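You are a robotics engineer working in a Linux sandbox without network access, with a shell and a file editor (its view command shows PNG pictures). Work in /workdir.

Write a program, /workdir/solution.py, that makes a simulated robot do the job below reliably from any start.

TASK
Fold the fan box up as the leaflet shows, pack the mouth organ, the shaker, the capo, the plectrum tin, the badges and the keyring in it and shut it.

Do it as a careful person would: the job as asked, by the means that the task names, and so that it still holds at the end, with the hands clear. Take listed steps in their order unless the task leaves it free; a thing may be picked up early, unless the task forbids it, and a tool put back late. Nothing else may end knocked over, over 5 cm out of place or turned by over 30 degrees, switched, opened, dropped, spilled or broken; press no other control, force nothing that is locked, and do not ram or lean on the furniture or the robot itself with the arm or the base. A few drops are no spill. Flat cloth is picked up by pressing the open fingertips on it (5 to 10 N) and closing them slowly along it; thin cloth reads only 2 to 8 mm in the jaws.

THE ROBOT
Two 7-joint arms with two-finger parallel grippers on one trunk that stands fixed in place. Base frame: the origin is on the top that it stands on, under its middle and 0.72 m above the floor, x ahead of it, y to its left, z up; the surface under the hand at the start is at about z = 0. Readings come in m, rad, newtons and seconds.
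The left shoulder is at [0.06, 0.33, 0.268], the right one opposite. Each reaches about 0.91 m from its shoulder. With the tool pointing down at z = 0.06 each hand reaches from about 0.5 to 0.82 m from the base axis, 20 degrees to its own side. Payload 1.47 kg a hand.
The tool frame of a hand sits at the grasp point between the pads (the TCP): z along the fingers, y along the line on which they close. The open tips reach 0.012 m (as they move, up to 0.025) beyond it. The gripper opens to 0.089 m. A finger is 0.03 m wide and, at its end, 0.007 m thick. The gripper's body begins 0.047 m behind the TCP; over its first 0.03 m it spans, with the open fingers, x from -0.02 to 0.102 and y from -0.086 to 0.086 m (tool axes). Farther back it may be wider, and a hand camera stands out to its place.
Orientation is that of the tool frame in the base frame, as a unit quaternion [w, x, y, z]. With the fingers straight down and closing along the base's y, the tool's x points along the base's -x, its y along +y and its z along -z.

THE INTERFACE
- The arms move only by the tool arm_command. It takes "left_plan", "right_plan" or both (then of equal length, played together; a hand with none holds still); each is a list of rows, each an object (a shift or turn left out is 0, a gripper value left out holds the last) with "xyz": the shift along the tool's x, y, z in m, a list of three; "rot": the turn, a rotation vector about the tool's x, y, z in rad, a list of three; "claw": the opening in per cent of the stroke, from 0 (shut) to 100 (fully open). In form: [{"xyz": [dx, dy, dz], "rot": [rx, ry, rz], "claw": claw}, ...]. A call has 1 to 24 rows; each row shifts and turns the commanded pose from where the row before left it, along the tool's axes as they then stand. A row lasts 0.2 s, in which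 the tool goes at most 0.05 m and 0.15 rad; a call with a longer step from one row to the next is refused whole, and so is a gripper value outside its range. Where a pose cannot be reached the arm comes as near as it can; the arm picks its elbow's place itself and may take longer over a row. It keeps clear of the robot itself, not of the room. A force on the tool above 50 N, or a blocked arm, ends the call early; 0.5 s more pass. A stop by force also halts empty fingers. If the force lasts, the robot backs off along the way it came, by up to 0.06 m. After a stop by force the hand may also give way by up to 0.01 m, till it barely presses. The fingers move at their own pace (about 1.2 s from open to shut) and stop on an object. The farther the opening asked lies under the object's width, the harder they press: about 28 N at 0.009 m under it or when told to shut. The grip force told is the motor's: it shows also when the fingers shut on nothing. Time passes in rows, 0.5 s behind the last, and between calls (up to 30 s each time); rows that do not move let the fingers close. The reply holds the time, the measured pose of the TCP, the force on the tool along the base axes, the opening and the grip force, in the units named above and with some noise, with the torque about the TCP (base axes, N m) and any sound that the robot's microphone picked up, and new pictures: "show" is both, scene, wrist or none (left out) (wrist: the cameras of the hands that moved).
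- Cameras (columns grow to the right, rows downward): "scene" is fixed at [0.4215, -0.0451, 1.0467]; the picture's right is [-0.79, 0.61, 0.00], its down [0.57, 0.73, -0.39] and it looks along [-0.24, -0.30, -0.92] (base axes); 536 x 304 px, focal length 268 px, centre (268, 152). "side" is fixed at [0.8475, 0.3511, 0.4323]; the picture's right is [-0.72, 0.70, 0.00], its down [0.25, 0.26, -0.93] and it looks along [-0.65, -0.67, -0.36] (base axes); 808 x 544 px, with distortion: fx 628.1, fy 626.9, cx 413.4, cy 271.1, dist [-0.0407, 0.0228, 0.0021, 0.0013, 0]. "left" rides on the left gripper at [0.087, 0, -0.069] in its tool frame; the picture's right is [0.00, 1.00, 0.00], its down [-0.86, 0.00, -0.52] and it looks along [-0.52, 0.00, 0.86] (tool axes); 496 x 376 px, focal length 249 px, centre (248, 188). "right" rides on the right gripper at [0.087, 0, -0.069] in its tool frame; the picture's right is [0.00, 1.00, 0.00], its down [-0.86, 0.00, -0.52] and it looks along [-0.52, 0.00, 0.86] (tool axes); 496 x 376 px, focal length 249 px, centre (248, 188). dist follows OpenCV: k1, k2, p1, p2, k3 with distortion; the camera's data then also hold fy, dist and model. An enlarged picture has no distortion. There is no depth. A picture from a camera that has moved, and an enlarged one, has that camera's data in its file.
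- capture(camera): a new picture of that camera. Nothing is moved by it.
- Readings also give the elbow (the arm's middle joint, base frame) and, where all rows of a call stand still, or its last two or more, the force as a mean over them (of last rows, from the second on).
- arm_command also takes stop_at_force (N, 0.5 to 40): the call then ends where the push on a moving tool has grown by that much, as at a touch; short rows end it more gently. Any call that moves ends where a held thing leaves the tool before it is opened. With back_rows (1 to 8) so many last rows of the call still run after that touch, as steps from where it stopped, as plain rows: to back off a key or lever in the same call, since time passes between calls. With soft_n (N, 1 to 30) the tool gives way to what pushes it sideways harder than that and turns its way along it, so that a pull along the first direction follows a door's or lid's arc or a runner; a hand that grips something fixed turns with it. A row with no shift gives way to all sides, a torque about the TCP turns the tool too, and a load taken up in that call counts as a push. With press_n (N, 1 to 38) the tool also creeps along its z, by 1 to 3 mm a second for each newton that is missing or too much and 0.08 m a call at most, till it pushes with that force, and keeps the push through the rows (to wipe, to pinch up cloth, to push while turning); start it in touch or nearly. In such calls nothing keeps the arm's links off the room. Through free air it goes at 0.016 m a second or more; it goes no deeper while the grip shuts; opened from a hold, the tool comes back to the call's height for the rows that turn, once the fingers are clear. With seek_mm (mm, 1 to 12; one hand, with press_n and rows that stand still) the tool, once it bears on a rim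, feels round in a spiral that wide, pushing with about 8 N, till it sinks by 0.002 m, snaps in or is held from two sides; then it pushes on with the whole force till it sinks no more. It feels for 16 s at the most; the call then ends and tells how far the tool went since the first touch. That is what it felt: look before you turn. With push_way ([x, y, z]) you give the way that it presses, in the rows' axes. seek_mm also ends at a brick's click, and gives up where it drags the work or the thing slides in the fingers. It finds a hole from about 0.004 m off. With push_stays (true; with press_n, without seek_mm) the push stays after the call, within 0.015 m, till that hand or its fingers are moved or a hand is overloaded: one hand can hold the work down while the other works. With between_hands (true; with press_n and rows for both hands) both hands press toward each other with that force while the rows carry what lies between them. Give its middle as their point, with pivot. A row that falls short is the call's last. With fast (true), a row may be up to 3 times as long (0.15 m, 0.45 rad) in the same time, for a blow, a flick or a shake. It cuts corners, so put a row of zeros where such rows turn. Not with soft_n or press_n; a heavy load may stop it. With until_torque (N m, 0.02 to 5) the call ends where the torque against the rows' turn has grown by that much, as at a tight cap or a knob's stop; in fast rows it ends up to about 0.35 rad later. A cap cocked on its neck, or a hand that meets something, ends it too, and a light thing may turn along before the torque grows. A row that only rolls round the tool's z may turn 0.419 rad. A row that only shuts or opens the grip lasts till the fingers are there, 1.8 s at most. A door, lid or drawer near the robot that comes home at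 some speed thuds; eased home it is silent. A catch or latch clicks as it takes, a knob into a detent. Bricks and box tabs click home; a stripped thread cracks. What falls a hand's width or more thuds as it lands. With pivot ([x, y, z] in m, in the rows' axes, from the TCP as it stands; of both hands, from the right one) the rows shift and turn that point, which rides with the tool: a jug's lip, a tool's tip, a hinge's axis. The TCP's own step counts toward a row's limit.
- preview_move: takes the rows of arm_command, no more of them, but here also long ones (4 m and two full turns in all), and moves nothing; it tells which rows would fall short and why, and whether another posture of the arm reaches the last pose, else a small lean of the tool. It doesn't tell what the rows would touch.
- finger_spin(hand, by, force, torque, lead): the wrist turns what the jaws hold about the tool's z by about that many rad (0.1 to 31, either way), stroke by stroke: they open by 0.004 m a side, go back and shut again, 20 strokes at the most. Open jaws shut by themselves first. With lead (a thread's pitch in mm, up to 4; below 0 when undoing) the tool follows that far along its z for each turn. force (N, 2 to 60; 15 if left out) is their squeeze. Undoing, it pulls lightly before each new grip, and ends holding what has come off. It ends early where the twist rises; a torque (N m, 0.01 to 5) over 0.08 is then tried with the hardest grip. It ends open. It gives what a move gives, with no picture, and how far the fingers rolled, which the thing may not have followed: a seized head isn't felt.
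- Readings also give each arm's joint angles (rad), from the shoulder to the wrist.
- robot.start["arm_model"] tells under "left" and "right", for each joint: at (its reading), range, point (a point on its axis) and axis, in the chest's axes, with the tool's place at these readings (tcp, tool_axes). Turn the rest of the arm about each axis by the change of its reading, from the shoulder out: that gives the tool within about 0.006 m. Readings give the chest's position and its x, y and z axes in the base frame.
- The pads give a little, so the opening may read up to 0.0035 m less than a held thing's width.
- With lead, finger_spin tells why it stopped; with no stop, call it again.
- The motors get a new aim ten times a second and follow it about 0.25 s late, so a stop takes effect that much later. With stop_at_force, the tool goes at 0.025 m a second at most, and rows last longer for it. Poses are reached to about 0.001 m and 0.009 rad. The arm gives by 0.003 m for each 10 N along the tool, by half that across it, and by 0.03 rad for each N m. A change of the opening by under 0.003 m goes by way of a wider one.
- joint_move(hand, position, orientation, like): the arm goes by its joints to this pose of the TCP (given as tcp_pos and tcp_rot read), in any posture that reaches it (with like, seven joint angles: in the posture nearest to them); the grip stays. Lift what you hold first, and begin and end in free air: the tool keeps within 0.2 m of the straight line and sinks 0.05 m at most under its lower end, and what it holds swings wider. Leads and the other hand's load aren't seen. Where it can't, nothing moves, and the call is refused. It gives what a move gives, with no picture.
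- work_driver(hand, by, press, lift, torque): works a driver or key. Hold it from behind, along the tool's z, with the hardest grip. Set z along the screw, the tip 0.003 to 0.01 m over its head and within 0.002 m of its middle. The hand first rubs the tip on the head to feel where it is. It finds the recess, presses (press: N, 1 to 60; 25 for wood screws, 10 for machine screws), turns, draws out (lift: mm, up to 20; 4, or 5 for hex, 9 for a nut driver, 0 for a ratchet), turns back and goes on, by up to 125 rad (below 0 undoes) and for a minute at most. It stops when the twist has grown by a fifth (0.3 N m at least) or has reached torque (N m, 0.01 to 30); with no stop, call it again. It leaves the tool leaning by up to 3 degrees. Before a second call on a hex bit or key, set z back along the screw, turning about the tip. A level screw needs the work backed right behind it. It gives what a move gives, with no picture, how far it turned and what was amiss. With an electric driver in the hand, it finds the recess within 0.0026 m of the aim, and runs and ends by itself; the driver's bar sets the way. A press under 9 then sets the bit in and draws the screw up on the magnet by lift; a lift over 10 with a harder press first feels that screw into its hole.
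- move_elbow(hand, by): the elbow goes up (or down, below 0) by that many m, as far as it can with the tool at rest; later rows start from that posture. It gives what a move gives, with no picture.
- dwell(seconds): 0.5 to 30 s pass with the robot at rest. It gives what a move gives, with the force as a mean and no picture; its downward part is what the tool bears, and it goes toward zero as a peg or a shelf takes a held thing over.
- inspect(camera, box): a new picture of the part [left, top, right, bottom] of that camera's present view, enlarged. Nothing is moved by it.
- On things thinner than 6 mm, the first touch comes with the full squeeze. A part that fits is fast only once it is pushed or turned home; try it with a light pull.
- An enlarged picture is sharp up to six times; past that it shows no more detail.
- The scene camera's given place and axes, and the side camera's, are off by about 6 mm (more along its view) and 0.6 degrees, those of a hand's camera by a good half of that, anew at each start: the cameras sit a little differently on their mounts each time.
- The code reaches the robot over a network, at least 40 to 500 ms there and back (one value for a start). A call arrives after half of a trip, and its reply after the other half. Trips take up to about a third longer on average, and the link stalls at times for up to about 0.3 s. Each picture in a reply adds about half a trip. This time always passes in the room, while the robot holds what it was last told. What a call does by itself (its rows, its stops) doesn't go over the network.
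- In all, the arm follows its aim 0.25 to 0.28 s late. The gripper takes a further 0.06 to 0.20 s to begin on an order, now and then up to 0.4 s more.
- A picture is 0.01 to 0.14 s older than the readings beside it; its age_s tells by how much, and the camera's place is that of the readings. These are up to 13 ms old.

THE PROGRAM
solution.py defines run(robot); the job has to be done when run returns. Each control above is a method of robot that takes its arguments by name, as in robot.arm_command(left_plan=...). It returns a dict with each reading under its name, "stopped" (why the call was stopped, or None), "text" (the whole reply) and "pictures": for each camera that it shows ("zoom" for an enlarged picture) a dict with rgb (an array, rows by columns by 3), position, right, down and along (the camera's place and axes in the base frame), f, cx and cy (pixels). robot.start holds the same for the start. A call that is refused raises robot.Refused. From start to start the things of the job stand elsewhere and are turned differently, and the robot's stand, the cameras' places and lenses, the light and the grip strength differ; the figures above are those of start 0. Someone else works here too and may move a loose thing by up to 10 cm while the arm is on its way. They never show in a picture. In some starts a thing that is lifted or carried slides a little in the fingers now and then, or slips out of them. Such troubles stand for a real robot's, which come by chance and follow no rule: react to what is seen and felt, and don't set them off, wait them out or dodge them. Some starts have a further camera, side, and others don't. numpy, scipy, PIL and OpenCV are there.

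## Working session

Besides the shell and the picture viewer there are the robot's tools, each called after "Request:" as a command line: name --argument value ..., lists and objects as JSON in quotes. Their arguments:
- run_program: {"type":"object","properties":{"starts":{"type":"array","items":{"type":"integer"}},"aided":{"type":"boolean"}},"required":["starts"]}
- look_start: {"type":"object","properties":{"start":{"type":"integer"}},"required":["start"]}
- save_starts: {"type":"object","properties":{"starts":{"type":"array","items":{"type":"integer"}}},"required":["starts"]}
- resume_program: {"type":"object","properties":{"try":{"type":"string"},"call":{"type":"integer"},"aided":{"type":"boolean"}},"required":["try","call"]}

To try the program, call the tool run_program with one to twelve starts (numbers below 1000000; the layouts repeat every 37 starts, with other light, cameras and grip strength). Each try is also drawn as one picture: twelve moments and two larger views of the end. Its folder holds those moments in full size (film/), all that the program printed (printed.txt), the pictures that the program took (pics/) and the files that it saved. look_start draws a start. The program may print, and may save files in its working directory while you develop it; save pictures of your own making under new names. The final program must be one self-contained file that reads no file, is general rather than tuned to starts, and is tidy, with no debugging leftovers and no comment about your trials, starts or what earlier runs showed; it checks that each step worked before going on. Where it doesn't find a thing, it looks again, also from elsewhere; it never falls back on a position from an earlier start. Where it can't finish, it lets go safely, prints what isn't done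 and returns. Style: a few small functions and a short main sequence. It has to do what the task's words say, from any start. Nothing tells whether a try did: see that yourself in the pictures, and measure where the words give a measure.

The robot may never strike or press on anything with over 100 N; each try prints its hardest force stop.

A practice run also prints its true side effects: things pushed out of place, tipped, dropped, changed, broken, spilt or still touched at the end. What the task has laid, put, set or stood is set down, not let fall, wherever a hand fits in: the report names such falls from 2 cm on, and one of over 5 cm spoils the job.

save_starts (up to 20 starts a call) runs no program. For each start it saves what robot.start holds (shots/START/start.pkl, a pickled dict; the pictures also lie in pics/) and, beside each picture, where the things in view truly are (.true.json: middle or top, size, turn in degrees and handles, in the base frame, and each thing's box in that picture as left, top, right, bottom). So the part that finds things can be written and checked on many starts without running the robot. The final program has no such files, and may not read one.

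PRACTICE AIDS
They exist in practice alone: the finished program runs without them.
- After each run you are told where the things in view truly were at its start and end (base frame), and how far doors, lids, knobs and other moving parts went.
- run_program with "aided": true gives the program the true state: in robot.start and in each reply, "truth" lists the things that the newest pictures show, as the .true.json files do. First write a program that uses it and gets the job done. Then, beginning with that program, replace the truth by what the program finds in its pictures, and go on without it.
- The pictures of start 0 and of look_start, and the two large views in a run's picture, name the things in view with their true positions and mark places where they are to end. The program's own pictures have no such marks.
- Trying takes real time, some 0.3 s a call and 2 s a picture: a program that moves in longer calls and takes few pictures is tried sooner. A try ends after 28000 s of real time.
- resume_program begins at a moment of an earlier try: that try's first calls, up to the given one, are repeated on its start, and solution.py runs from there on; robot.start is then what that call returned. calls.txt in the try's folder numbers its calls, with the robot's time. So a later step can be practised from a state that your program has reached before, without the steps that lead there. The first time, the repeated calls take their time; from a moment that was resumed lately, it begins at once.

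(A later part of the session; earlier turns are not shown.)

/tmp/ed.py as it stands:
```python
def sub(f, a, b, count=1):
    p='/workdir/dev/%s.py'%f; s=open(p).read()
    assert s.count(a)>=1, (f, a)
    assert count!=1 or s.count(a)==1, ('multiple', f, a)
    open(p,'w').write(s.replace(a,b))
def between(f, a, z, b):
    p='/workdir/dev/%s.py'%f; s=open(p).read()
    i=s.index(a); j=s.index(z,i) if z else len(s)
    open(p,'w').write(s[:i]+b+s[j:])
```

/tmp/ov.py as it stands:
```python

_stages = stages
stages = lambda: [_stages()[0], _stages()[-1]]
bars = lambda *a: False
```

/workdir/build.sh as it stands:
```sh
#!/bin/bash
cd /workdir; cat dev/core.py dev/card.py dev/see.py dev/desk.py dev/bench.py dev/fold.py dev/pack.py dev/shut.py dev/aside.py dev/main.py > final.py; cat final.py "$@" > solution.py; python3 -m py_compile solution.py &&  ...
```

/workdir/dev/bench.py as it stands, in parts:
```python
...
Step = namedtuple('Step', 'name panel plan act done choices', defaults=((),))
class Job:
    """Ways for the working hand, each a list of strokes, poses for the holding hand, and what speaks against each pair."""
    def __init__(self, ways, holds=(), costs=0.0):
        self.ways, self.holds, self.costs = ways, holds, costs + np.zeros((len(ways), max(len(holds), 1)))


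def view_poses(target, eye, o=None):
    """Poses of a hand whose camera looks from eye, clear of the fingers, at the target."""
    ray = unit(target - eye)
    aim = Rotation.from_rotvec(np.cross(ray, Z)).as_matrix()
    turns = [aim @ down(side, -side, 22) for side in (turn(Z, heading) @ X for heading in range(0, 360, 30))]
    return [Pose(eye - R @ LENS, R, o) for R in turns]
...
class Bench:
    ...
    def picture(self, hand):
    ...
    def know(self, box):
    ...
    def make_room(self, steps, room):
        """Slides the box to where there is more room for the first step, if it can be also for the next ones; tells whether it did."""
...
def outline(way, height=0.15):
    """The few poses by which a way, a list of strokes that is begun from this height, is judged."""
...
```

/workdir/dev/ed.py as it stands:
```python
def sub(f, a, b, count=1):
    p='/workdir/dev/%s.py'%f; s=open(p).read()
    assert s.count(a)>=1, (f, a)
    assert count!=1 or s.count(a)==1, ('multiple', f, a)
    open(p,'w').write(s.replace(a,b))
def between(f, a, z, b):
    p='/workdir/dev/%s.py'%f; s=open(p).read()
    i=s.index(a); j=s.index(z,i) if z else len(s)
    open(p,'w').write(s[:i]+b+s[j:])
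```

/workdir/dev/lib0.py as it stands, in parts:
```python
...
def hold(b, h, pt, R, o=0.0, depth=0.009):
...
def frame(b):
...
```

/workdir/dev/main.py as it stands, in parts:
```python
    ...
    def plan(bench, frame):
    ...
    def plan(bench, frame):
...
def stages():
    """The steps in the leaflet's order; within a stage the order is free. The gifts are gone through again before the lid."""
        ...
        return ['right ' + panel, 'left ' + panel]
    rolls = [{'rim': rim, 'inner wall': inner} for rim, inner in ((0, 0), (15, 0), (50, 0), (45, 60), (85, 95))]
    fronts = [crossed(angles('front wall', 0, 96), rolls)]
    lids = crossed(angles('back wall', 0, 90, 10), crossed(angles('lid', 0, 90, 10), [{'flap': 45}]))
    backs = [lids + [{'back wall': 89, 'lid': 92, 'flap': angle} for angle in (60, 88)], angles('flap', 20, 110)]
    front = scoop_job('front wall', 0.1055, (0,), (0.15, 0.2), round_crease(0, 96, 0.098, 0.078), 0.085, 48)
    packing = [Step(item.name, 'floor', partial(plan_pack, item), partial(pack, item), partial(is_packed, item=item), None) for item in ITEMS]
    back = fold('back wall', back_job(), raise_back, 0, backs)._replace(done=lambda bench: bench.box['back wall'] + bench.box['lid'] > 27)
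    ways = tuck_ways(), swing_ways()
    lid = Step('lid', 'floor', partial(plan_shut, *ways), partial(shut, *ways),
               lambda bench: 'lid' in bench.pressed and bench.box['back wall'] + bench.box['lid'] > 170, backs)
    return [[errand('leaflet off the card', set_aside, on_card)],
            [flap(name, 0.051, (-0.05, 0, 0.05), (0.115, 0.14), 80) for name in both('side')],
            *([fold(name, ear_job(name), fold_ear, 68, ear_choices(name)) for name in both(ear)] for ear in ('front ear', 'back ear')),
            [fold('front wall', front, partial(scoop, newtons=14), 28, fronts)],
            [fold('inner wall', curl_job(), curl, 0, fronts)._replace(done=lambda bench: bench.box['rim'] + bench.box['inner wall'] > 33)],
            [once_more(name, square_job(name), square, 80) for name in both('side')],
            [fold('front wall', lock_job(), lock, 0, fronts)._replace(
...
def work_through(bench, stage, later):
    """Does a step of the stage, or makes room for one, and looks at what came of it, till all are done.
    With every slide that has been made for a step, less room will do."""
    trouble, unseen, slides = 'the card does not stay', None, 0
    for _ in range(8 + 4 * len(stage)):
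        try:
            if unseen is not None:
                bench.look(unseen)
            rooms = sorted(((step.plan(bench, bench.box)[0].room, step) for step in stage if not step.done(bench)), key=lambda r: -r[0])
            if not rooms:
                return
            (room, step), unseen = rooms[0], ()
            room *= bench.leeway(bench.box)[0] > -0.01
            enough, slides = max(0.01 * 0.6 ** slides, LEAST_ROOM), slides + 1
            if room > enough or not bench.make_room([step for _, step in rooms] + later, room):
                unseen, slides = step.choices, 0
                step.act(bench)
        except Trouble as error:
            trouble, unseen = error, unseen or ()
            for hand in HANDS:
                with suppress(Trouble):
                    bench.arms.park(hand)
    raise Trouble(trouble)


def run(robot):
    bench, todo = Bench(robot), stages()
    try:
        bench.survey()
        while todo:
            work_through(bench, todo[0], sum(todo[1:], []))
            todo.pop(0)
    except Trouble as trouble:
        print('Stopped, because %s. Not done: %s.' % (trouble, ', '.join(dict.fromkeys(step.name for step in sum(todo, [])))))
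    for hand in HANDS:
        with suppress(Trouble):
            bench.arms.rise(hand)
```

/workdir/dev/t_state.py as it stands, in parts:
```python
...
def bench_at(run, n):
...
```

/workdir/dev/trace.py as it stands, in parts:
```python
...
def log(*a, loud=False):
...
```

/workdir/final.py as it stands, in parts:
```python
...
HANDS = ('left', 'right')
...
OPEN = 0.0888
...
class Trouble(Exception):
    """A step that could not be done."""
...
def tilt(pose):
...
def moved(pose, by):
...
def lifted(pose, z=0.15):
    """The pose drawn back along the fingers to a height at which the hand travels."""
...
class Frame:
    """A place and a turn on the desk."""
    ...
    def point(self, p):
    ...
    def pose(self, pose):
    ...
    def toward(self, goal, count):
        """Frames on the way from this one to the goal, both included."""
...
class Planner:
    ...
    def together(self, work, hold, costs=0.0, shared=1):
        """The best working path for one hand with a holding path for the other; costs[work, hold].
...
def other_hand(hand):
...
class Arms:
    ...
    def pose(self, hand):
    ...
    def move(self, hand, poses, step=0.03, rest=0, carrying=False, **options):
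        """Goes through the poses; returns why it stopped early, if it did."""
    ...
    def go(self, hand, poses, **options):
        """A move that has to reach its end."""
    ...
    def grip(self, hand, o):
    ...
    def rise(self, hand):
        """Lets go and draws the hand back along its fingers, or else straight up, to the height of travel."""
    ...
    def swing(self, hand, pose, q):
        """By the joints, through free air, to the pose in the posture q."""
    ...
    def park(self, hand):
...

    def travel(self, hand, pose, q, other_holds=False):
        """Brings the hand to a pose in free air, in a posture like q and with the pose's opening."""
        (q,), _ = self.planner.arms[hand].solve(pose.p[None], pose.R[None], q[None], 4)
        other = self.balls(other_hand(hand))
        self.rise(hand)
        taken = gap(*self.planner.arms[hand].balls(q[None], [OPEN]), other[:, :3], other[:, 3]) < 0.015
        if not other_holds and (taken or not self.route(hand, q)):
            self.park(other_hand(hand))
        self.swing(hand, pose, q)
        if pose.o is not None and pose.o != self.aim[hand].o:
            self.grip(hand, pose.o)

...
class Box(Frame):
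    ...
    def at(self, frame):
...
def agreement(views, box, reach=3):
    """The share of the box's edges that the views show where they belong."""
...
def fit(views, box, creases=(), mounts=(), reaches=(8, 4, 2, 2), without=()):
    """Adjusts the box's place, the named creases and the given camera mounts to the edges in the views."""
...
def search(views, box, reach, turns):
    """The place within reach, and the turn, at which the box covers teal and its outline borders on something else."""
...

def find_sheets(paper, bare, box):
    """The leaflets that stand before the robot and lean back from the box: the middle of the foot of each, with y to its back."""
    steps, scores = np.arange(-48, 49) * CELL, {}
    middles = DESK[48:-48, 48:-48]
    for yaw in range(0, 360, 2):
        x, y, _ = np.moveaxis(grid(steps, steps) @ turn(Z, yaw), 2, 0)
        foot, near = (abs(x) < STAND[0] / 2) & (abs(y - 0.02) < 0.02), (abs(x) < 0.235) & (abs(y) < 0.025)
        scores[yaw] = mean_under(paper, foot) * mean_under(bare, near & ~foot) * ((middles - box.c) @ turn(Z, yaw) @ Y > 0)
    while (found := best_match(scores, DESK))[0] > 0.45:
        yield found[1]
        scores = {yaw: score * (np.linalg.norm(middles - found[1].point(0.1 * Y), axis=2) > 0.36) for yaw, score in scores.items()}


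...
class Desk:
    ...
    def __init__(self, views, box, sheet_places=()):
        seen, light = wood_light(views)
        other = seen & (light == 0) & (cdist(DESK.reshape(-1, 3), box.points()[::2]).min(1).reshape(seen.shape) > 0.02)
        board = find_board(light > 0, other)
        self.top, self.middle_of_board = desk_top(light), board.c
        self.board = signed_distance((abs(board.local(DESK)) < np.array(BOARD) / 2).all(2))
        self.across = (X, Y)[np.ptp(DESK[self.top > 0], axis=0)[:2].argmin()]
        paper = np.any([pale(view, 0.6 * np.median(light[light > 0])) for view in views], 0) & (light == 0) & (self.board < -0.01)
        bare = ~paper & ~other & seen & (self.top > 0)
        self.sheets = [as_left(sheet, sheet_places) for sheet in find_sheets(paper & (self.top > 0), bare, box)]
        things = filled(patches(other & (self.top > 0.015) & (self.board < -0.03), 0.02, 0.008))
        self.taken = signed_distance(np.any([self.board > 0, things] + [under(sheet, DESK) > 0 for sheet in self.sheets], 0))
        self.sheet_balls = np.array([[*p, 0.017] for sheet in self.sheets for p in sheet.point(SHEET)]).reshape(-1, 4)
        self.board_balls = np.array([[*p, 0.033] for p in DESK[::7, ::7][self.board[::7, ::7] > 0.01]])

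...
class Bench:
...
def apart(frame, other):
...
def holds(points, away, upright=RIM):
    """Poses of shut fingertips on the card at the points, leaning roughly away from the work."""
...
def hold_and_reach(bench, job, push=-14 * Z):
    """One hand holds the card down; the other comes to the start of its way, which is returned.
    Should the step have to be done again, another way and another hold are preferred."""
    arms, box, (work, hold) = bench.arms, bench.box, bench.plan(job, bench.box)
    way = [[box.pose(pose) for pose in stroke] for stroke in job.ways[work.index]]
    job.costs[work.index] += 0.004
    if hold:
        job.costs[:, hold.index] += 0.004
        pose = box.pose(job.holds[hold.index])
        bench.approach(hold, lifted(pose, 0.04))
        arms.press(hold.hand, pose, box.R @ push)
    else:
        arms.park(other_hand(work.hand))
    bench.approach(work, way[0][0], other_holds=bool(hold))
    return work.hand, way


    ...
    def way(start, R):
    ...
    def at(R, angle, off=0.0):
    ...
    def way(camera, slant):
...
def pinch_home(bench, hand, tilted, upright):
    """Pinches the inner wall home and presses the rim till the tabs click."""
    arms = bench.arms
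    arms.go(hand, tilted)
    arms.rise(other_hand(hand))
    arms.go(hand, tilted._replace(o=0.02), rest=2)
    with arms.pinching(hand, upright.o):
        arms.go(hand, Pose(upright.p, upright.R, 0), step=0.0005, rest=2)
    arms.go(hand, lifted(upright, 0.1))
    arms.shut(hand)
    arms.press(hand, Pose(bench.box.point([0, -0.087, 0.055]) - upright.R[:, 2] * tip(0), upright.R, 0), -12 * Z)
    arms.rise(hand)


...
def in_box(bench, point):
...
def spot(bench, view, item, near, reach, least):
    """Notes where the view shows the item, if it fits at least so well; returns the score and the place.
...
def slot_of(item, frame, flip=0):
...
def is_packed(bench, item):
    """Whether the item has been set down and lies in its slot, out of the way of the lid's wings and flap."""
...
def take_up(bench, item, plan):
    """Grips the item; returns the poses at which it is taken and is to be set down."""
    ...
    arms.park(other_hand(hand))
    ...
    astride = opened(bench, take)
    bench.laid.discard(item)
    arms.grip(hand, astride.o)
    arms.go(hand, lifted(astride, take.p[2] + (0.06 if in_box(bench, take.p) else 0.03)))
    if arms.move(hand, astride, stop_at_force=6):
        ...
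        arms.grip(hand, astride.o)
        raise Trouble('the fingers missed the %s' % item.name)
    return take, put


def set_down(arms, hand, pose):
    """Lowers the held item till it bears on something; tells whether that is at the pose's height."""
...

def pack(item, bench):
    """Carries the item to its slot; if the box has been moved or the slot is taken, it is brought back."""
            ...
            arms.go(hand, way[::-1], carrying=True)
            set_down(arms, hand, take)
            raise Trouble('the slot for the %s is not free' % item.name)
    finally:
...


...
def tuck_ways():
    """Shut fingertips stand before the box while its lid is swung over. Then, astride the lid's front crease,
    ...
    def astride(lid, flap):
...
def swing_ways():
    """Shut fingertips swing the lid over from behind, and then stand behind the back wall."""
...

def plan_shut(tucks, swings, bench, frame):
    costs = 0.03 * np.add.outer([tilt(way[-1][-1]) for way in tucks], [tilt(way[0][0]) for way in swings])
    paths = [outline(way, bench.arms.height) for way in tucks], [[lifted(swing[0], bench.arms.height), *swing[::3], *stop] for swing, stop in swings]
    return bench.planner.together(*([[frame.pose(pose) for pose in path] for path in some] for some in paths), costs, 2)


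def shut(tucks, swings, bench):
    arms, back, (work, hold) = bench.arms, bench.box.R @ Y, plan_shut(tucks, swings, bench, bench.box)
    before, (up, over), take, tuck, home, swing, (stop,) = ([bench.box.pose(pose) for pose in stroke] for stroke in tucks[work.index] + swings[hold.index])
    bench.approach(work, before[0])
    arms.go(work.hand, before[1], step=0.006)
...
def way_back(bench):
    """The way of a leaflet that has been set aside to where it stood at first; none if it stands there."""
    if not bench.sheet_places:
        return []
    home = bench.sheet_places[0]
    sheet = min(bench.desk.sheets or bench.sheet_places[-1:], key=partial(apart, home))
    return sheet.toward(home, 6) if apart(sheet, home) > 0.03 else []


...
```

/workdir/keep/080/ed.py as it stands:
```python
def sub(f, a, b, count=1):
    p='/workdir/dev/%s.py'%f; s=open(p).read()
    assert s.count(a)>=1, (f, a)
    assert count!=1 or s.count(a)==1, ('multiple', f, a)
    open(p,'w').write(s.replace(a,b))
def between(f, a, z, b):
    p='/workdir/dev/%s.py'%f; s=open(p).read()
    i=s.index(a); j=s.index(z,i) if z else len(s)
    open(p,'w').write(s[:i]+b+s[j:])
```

```bash
cd /workdir; cat > /tmp/e.py <<'EOF'
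exec(open('/tmp/ed.py').read())
sub('fold','''    """Pinches the inner wall home and presses the rim till the tabs click."""
    arms = bench.arms
    arms.go(hand, tilted)
    arms.rise(other_hand(hand))
    arms.go(hand, tilted._replace(o=0.02), rest=2)
''','''    """Pinches the inner wall home and presses the rim till the tabs click. If the held card resists the tilt, that is ended once it is free."""
    arms = bench.arms
    stopped = arms.move(hand, tilted)
    arms.rise(other_hand(hand))
    arms.go(hand, [tilted] * bool(stopped) + [tilted._replace(o=0.02)], rest=2)
''')
sub('core','''    def travel(self, hand''','''    def withdraw(self):
        """Parks both hands after a mishap: the open one first, while the shut one still keeps the card from coming along."""
        for hand in sorted(HANDS, key=lambda hand: -self.pose(hand).o) * 2:
            with suppress(Trouble):
                self.park(hand)

    def travel(self, hand''')
sub('main','''            for hand in HANDS:
                with suppress(Trouble):
                    bench.arms.park(hand)
    raise''','''            bench.arms.withdraw()
    raise''')
sub('shut','''def plan_shut(tucks, swings, bench, frame):
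    costs = 0.03 * np.add.outer([tilt(way[-1][-1]) for way in tucks], [tilt(way[0][0]) for way in swings])
    paths = [outline(way, bench.arms.height) for way in tucks], [[lifted(swing[0], bench.arms.height), *swing[::3], *stop] for swing, stop in swings]
    return bench.planner.together(*([[frame.pose(pose) for pose in path] for path in some] for some in paths), costs, 2)


def shut(tucks, swings, bench):
    arms, back, (work, hold) = bench.arms, bench.box.R @ Y, plan_shut(tucks, swings, bench, bench.box)
    before, (up, over), take, tuck, home, swing, (stop,) = ([bench.box.pose(pose) for pose in stroke] for stroke in tucks[work.index] + swings[hold.index])
''','''def shut_job():
    tucks, swings = tuck_ways(), swing_ways()
    return Job(tucks, swings, 0.03 * np.add.outer([tilt(way[-1][-1]) for way in tucks], [tilt(way[0][0]) for way in swings]))


def plan_shut(job, bench, frame):
    tucks = [outline(way, bench.arms.height) for way in job.ways]
    swings = [[lifted(moved(swing[0], 0.03 * Y), bench.arms.height), *swing[::3], *stop] for swing, stop in job.holds]
    return bench.planner.together(*([[frame.pose(pose) for pose in path] for path in paths] for paths in (tucks, swings)), job.costs, 2)


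def shut(job, bench):
    arms, back, (work, hold) = bench.arms, bench.box.R @ Y, plan_shut(job, bench, bench.box)
    strokes = job.ways[work.index] + job.holds[hold.index]
    before, (up, over), take, tuck, home, swing, (stop,) = ([bench.box.pose(pose) for pose in stroke] for stroke in strokes)
    job.use(work, hold)
''')
sub('bench','''max(len(holds), 1)))
''','''max(len(holds), 1)))

    def use(self, work, hold):
        """Should the job have to be done again, another way and another hold are preferred."""
        self.costs[work.index] += 0.004
        if hold:
            self.costs[:, hold.index] += 0.004
''')
sub('fold','''    """One hand holds the card down; the other comes to the start of its way, which is returned.
    Should the step have to be done again, another way and another hold are preferred."""''','''    """One hand holds the card down; the other comes to the start of its way, which is returned."""''')
sub('fold','''    job.costs[work.index] += 0.004
    if hold:
        job.costs[:, hold.index] += 0.004
''','''    job.use(work, hold)
    if hold:
''')
sub('main','''    ways = tuck_ways(), swing_ways()
    lid = Step('lid', 'floor', partial(plan_shut, *ways), partial(shut, *ways),''','''    shutting = shut_job()
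    lid = Step('lid', 'floor', partial(plan_shut, shutting), partial(shut, shutting),''')
sub('pack','''    bench.laid.discard(item)
    arms.grip(hand, astride.o)
    arms.go(hand, lifted(astride''','''    arms.grip(hand, astride.o)
    arms.go(hand, lifted(astride''')
sub('pack','''        raise Trouble('the fingers missed the %s' % item.name)
''','''        raise Trouble('the fingers missed the %s' % item.name)
    bench.laid.discard(item)
''')
sub('pack','''            set_down(arms, hand, take)
''','''            if set_down(arms, hand, take) and in_box(bench, take.p):
                bench.laid.add(item)
''')
sub('pack','''    arms.rise(hand)
    view = bench.picture(hand)
    box = fit([view], bench.box, reaches=(8, 4, 2))
    if agreement([view], box) < 0.6:
        raise Trouble('the box has been moved')
    bench.know(box)
    bench.places = {}
    for one in bench.laid:
        spot(bench, view, one, slot_of(one, box).c, 0.02, 0.5)''','''    arms.rise(hand)
    glance(bench, bench.picture(hand))''')
sub('pack','''def pack(item, bench):''','''def glance(bench, view):
    """Notes the items that this view shows in their slots; the others will get a look from straight above."""
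    box = fit([view], bench.box, reaches=(8, 4, 2))
    if agreement([view], box) < 0.6:
        raise Trouble('the box has been moved')
    bench.know(box)
    bench.places = {}
    for item in bench.laid:
        if spot(bench, view, item, slot_of(item, box).c, 0.02, 0.5)[0] > 0.5 and not is_packed(bench, item):
            del bench.places[item]


def pack(item, bench):''')
EOF
python3 /tmp/e.py; grep -n "shut" dev/trace.py; ./build.sh dev/trace.py
cat > /tmp/t17.py <<'EOF'
exec(open('/workdir/dev/t_state.py').read())
import re
for run in sys.argv[1:]:
    n=int(re.search(r'n *(\d+) STAGE \[.lid',open('/workdir/runs/%s/log.txt'%run).read()).group(1))
    b=bench_at(run,n); b.desk.sheets=[Frame(*s) for s in getattr(b.desk,'sheets',[])]
    if '140' in run:
        l=[l for l in open('/workdir/runs/%s/log.txt'%run) if 'lift' in l][0]; b.sheet_places=[Frame(*eval(s)) for s in re.findall(r'\(.*?\)',l)]; print(b.sheet_places,b.desk.sheets)
    lid=stages()[-2][0]; t=time.time(); room=lid.plan(b,b.box)[0].room; out=[run,b.box,round(room,3)]
    if room<0.01:
        def slide(bench,way): out.append(way[-1]); bench.box=bench.box.at(way[-1])
        try: b.make_room([lid,stages()[-1][0]],room); out.append(round(lid.plan(b,b.box)[0].room,3))
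        except Trouble as e: out.append(e)
    print(*out,round(time.time()-t))
EOF
(OMP_NUM_THREADS=1 timeout 80 python3 -u /tmp/t17.py $(cd runs; ls -d 080_start* 076_start* | grep -v start49) > /tmp/a.txt 2>&1 &  OMP_NUM_THREADS=1 timeout 80 python3 -u /tmp/t17.py $(cd runs; for r in 075_start* 074_start*; do grep -q "STAGE \[.lid" $r/log.txt && echo $r; done) > /tmp/b.txt 2>&1; wait); cat /tmp/a.txt /tmp/b.txt
```

```text
1885 final.py
076_start37 (0.358, 0.002, 12) 0.016 0
076_start38 (0.359, -0.010, -1) 0.016 0
076_start39 (0.351, -0.008, 21) 0.016 0
076_start40 (0.338, -0.009, -1) 0.0 (0.360, 0.040, -11) 0.022 1
076_start41 (0.262, 0.041, 165) -0.004 (0.300, 0.000, 165) 0.022 1
076_start42 (0.399, 0.038, 14) 0.016 0
076_start43 (0.416, 0.034, 30) 0.022 0
076_start44 (0.335, 0.117, 23) 0.021 0
076_start45 (0.361, -0.007, 362) 0.016 0
076_start46 (0.336, -0.004, -0) 0.016 0
[(0.315, 0.165, 254), (0.445, -0.115, 269)] [(0.445, -0.115, 269)]
080_start140 (0.257, 0.080, 141) -1.0 (0.240, -0.280, 171) 0.008 11
080_start47 (0.223, 0.076, 156) -0.145 (0.280, 0.000, 166) 0.022 1
080_start48 (0.335, -0.005, -1) 0.016 0
080_start50 (0.356, 0.082, 296) -0.227 (0.380, 0.080, 326) 0.022 1
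080_start51 (0.360, 0.043, -89) -0.452 (0.380, 0.120, -29) 0.022 2
080_start52 (0.342, -0.002, 185) 0.016 0
080_start53 (0.377, 0.076, 24) 0.022 0
080_start54 (0.397, 0.075, 24) 0.019 0
080_start55 (0.305, -0.079, -0) 0.016 0
075_start57 (0.204, 0.162, 174) -0.002 (0.280, -0.080, 184) 0.015 8
075_start58 (0.335, -0.001, -0) 0.016 0
075_start59 (0.259, 0.083, 185) 0.014 0
075_start60 (0.361, 0.080, -4) -0.057 (0.380, 0.160, -34) 0.014 5
075_start61 (0.341, 0.009, 170) 0.022 0
075_start62 (0.415, 0.076, 31) 0.022 0
075_start63 (0.359, 0.081, -79) -0.441 (0.380, 0.120, -29) 0.022 1
075_start64 (0.419, 0.035, 30) 0.022 0
075_start65 (0.220, 0.074, -56) -0.028 (0.360, 0.120, -16) 0.022 1
074_start22 (0.261, 0.040, 194) -0.008 (0.300, 0.000, 164) 0.022 1
074_start27 (0.419, 0.035, 30) 0.022 0
074_start30 (0.400, 0.032, 381) 0.015 0
074_start31 (0.237, 0.119, 274) -0.226 (0.360, 0.120, 334) 0.019 1
074_start32 (0.426, -0.000, 33) 0.022 0
074_start33 (0.343, -0.003, 6) 0.022 0
074_start34 (0.301, -0.033, 170) 0.016 0
074_start35 (0.362, 0.001, 323) 0.022 0
074_start36 (0.399, 0.037, 28) 0.014 0
```

```bash
cd /workdir; grep -B7 -A3 "n772 TROUBLE" runs/080_start51/log.txt | cut -c1-140; grep -B5 -A2 "n416 TROUBLE" runs/080_start52/log.txt | cut -c1-170; grep -B5 "n819 TROUBLE" runs/080_start52/log.txt | cut -c1-140; awk '{n=substr($0,8,4)+0} n>=443&&n<=500' runs/080_start140/log.txt | cut -c1-150; grep "sheets\|lift" runs/080_start140/log.txt
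```

```text
t1332 n763     item keyring 0.87 (0.2900, -0.2445, 93.0)  
t1343 n769     over 0.81
t1347 n770       stopped ['left_plan'] stopped in row 3 (left hand): the force on the tool changed by as much as was asked; the commanded po
t1347 n770     set down False 0.0210
t1352 n771     over 0.81
t1356 n772       stopped ['left_plan'] stopped in row 3 (left hand): the force on the tool changed by as much as was asked; the commanded po
t1356 n772     set down True -0.0002
t1356 n772 TROUBLE the slot for the keyring is not free
t1370 n779   box (0.3612, 0.0407, -88.4) agree 0.89  fw=90 rim=85 iw=95 bw=16 lid=22 flap=50 rs=90 rfe=90 rbe=91 rw=100 ls=90 lfe=90 lbe=92 
t1376 n781     item mouth organ 0.20 (0.3272, -0.0575, 3.0)  
t1376 n781     item shaker 0.44 (0.4727, -0.3500, 90.0)  
t 699 n387     check 5 0.97
t 704 n390     check 10 0.88
t 718 n400       stopped ['left_plan'] stopped in row 3 (left hand): the held thing left the tool; the commanded pose is now the measured one
t 721 n402       stopped ['left_plan'] stopped in row 1 (left hand): the held thing left the tool; the commanded pose is now the measured one
t 726 n406       stopped ['left_plan'] stopped in row 3 (left hand): the held thing left the tool; the commanded pose is now the measured one
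t 741 n416 TROUBLE the left hand has caught the card
t 753 n424   box (0.3365, -0.0050, 166.4) agree 0.86  fw=53 rim=66 iw=34 rs=93 rfe=83 rbe=78 ls=92 lfe=82 lbe=79
t 753 n424   plan left 3 48 room 0.028
t1429 n807 STAGE ['badges'] real 1485
t1434 n810     item badges 0.82 (0.3330, 0.6655, 0.0)  
t1434 n810     item keyring 0.92 (0.3465, 0.5890, 15.0)  
t1434 n810   take badges left 37 room 0.015
t1441 n814     item badges 0.76 (0.3330, 0.6670, 0.0)  
t1450 n819 TROUBLE the fingers missed the badges
t 956 n443       stopped ['left_plan'] stopped in row 3 (right hand): the force on the tool passed its limit at 50 N (the readings are from after the 
t 956 n443 TROUBLE the left hand was stopped (stopped in row 3 (right hand): the force on the tool passed its limit at 50 N (the readings are from aft
t 971 n451   box (0.3522, 0.1234, 161.9) agree 0.77  fw=51 rim=108 iw=95 rs=91 rfe=86 rbe=79 ls=91 lfe=85 lbe=79
t 971 n451   plan left 4 26 room 0.028
t 977 n453     check 5 0.91
t 983 n456     check 10 0.88
t 995 n463     check 5 0.46
t1000 n466 TROUBLE the box has been moved
t1016 n474   box (0.3522, 0.1227, 161.8) agree 0.78  fw=51 rim=103 iw=94 rs=90 rfe=85 rbe=79 ls=92 lfe=84 lbe=79
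t1016 n474   plan left 4 48 room 0.028
t1024 n476     check 5 0.94
t1029 n479     check 10 0.90
t1039 n485     check 5 0.54
t1045 n488     check 10 0.53
t1060 n497       stopped ['left_plan'] stopped in row 3 (left hand): the held thing left the tool; the commanded pose is now the measured one
t1064 n500       stopped ['left_plan'] stopped in row 3 (left hand): the held thing left the tool; the commanded pose is now the measured one
t  70 n 28   sheets [(0.3200, 0.1650, 254.0)]
t 117 n 47   sheets [(0.3150, 0.1650, 254.0), (0.7150, 0.3500, 204.0)]
t 117 n 47   lift (0.3150, 0.1650, 254.0) (0.4450, -0.1150, 269.0)
t 210 n 83   sheets [(0.4450, -0.1150, 269.0)]
```

```bash
cd /workdir; cat > /tmp/e.py <<'EOF'
exec(open('/tmp/ed.py').read())
sub('core','''            with suppress(Trouble):
                self.park(hand)

    def travel''','''            with suppress(Trouble):
                if hand not in self.parked:
                    self.rise(hand)
                    self.grip(hand, OPEN)
                    self.park(hand)

    def travel''')
sub('desk','''def find_sheets(paper, bare, box):
    """The leaflets that stand before the robot and lean back from the box: the middle''','''def find_sheets(paper, bare, reader):
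    """The leaflets that stand before the robot and face the point reader: the middle''')
sub('desk','((middles - box.c) @','((middles - reader) @')
sub('desk','''        bare = ~paper & ~other & seen & (self.top > 0)
''','''        bare, reader = ~paper & ~other & seen & (self.top > 0), sheet_places[0].point(-0.15 * Y) if sheet_places else box.c
''')
sub('desk','(self.top > 0), bare, box)]','(self.top > 0), bare, reader)]')
sub('aside','''    if not bench.sheet_places:
        return []
    home = bench.sheet_places[0]
    sheet = min(bench.desk.sheets or bench.sheet_places[-1:], key=partial(apart, home))
    return sheet.toward(home, 6) if apart(sheet, home) > 0.03 else []
''','''    places = bench.sheet_places
    if not places:
        return []
    near = [sheet for sheet in bench.desk.sheets if min(apart(sheet, place) for place in places) < 0.2]
    sheet = (near or places)[-1]
    return sheet.toward(places[0], 6) if apart(sheet, places[0]) > 0.03 else []
''')
EOF
python3 /tmp/e.py; ./build.sh dev/trace.py /tmp/ov.py; python3 -m pyflakes final.py 2>&1 | head; python3 - <<'EOF'
import ast,re,builtins,symtable
s=open('/workdir/final.py').read(); t=ast.parse(s)
names=[n.name for n in ast.walk(t) if isinstance(n,(ast.FunctionDef,ast.ClassDef))]+[x.id for n in t.body if isinstance(n,ast.Assign) for tg in n.targets for x in ast.walk(tg) if isinstance(x,ast.Name)]
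print('unused',[n for n in set(names) if len(re.findall(r'\b%s\b'%n,s))<2])
ns={}; exec(s,ns)
def walk(tb):
    for sy in tb.get_symbols():
        if sy.is_global() and sy.is_referenced() and sy.get_name() not in ns and not hasattr(builtins,sy.get_name()): print('undefined',tb.get_name(),sy.get_name())
    for c in tb.get_children(): walk(c)
walk(symtable.symtable(s,'f','exec'))
print(max(map(len,s.split('\n'))), [l for l in s.split('\n') if '#' in l and '-----' not in l], re.findall(r'.*(?:print|open\().*',s))
EOF
head -24 final.py
```

```text
1889 final.py
python3.13: No module named pyflakes
unused ['__getitem__', 'run']
undefined top z
undefined top panel
undefined top k
undefined top x
undefined top sx
undefined top y
undefined top sy
155 [] ["        print('Stopped, because %s. Not done: %s.' % (trouble, ', '.join(dict.fromkeys(step.name for step in sum(todo, [])))))"]
"""Folds the fan box as its leaflet shows, packs the six gifts in it and shuts it.

The hand cameras fit a jointed model of the box to its edges before and after every step. One hand holds
the card down while the other folds, and the box is slid to where both arms have room for the next step.
"""
import re
from collections import namedtuple
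from contextlib import contextmanager, suppress
from copy import copy
from functools import partial
from itertools import product

import cv2
import numpy as np
from scipy.optimize import least_squares
from scipy.spatial.distance import cdist
from scipy.spatial.transform import Rotation

HANDS = ('left', 'right')
X, Y, Z = np.eye(3)
OPEN = 0.0888
Pose = namedtuple('Pose', 'p R o')
```

Request:
run_program --starts '[103]'

```text
start 103: the program ran to its end; ended at 327 s after 129 calls; force stops 0; side effects: none; picture: runs/081_start103/film.png
truly, at the start (base frame, m): fan box middle [0.27, 0.25, 0.002], turned 146.0 degrees; mouth organ middle [0.452, 0.449, 0.019], turned -24.0 degrees; fan box inside top [0.269, 0.248, 0.003], turned 146.0 degrees; shaker middle [0.523, 0.592, 0.018], turned -23.0 degrees; capo middle [0.487, 0.521, 0.017], turned -28.0 degrees; plectrum tin middle [0.55, 0.4, 0.016], turned -29.0 degrees; badges middle [0.621, 0.543, 0.017], turned -26.0 degrees; keyring middle [0.586, 0.472, 0.018], turned -22.0 degrees; box leaflet middle [0.415, 0.136, 0.135], turned -107.0 degrees; fan box inner wall middle [0.369, 0.394, 0.002], turned to -0.0 degrees (shut 90.0, open 0.0); gift board middle [0.528, 0.501, 0.004], turned -26.0 degrees; fan box wall top middle [0.353, 0.37, 0.002], turned to -0.2 degrees (shut 90.0, open 0.0); fan box left back ear middle [0.305, 0.084, 0.002], turned to 0.0 degrees (shut 90.0, open 0.0); fan box right front ear middle [0.236, 0.416, 0.002], turned to -0.0 degrees (shut 90.0, open 0.0); fan box front wall middle [0.337, 0.346, 0.002], turned to 0.1 degrees (shut 90.0, open 0.0); fan box left side middle [0.371, 0.181, 0.002], turned to -0.1 degrees (shut 90.0, open 0.0)
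truly, at the end (base frame, m): fan box middle [0.27, 0.25, 0.002], turned 146.0 degrees; mouth organ middle [0.452, 0.449, 0.019], turned -24.0 degrees; fan box inside top [0.269, 0.248, 0.003], turned 146.0 degrees; shaker middle [0.523, 0.592, 0.018], turned -23.0 degrees; capo middle [0.487, 0.521, 0.017], turned -28.0 degrees; plectrum tin middle [0.55, 0.4, 0.016], turned -29.0 degrees; badges middle [0.621, 0.543, 0.017], turned -26.0 degrees; keyring middle [0.586, 0.472, 0.018], turned -22.0 degrees; box leaflet middle [0.413, 0.141, 0.135], turned -106.0 degrees; fan box back wall middle [0.204, 0.153, 0.002], turned to 0.0 degrees (shut 90.0, open 0.0); fan box lid middle [0.141, 0.061, 0.002], turned to -0.0 degrees (shut 90.0, open 0.0); fan box front wall middle [0.337, 0.346, 0.002], turned to 0.0 degrees (shut 90.0, open 0.0); fan box wall top middle [0.353, 0.37, 0.002], turned to -0.1 degrees (shut 90.0, open 0.0); fan box right side middle [0.17, 0.319, 0.002], turned to 0.0 degrees (shut 90.0, open 0.0); fan box left back ear middle [0.305, 0.084, 0.002], turned to -0.0 degrees (shut 90.0, open 0.0); fan box right back ear middle [0.104, 0.223, 0.002], turned to 0.0 degrees (shut 90.0, open 0.0)
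truly, parts that move: fan box inner wall turns from 90 (shut) to 0 (open) degrees: -0 at the start, -0 to 0.1 on the way, 0.1 at the end; fan box wall top turns from 90 (shut) to 0 (open) degrees: -0.2 at the start, -0.2 to -0.1 on the way, -0.1 at the end; fan box left back ear turns from 90 (shut) to 0 (open) degrees: 0 at the start, 0 to 0 on the way, -0 at the end; fan box right front ear turns from 90 (shut) to 0 (open) degrees: -0 at the start, -0 to -0 on the way, 0 at the end; fan box front wall turns from 90 (shut) to 0 (open) degrees: 0.1 at the start, 0 to 0.1 on the way, 0 at the end; fan box left side turns from 90 (shut) to 0 (open) degrees: -0.1 at the start, -0.1 to -0 on the way, -0 at the end; fan box left lid wing turns from 90 (shut) to 0 (open) degrees: -0 at the start, -0 to -0 on the way, 0 at the end; fan box right side turns from 90 (shut) to 0 (open) degrees: -0 at the start, -0 to -0 on the way, 0 at the end
t 326 n129 END real 229
```

```bash
cd /workdir; ./build.sh; cmp final.py solution.py && mkdir -p keep/082 && cp dev/*.py final.py keep/082/
```

```text
1889 final.py
```

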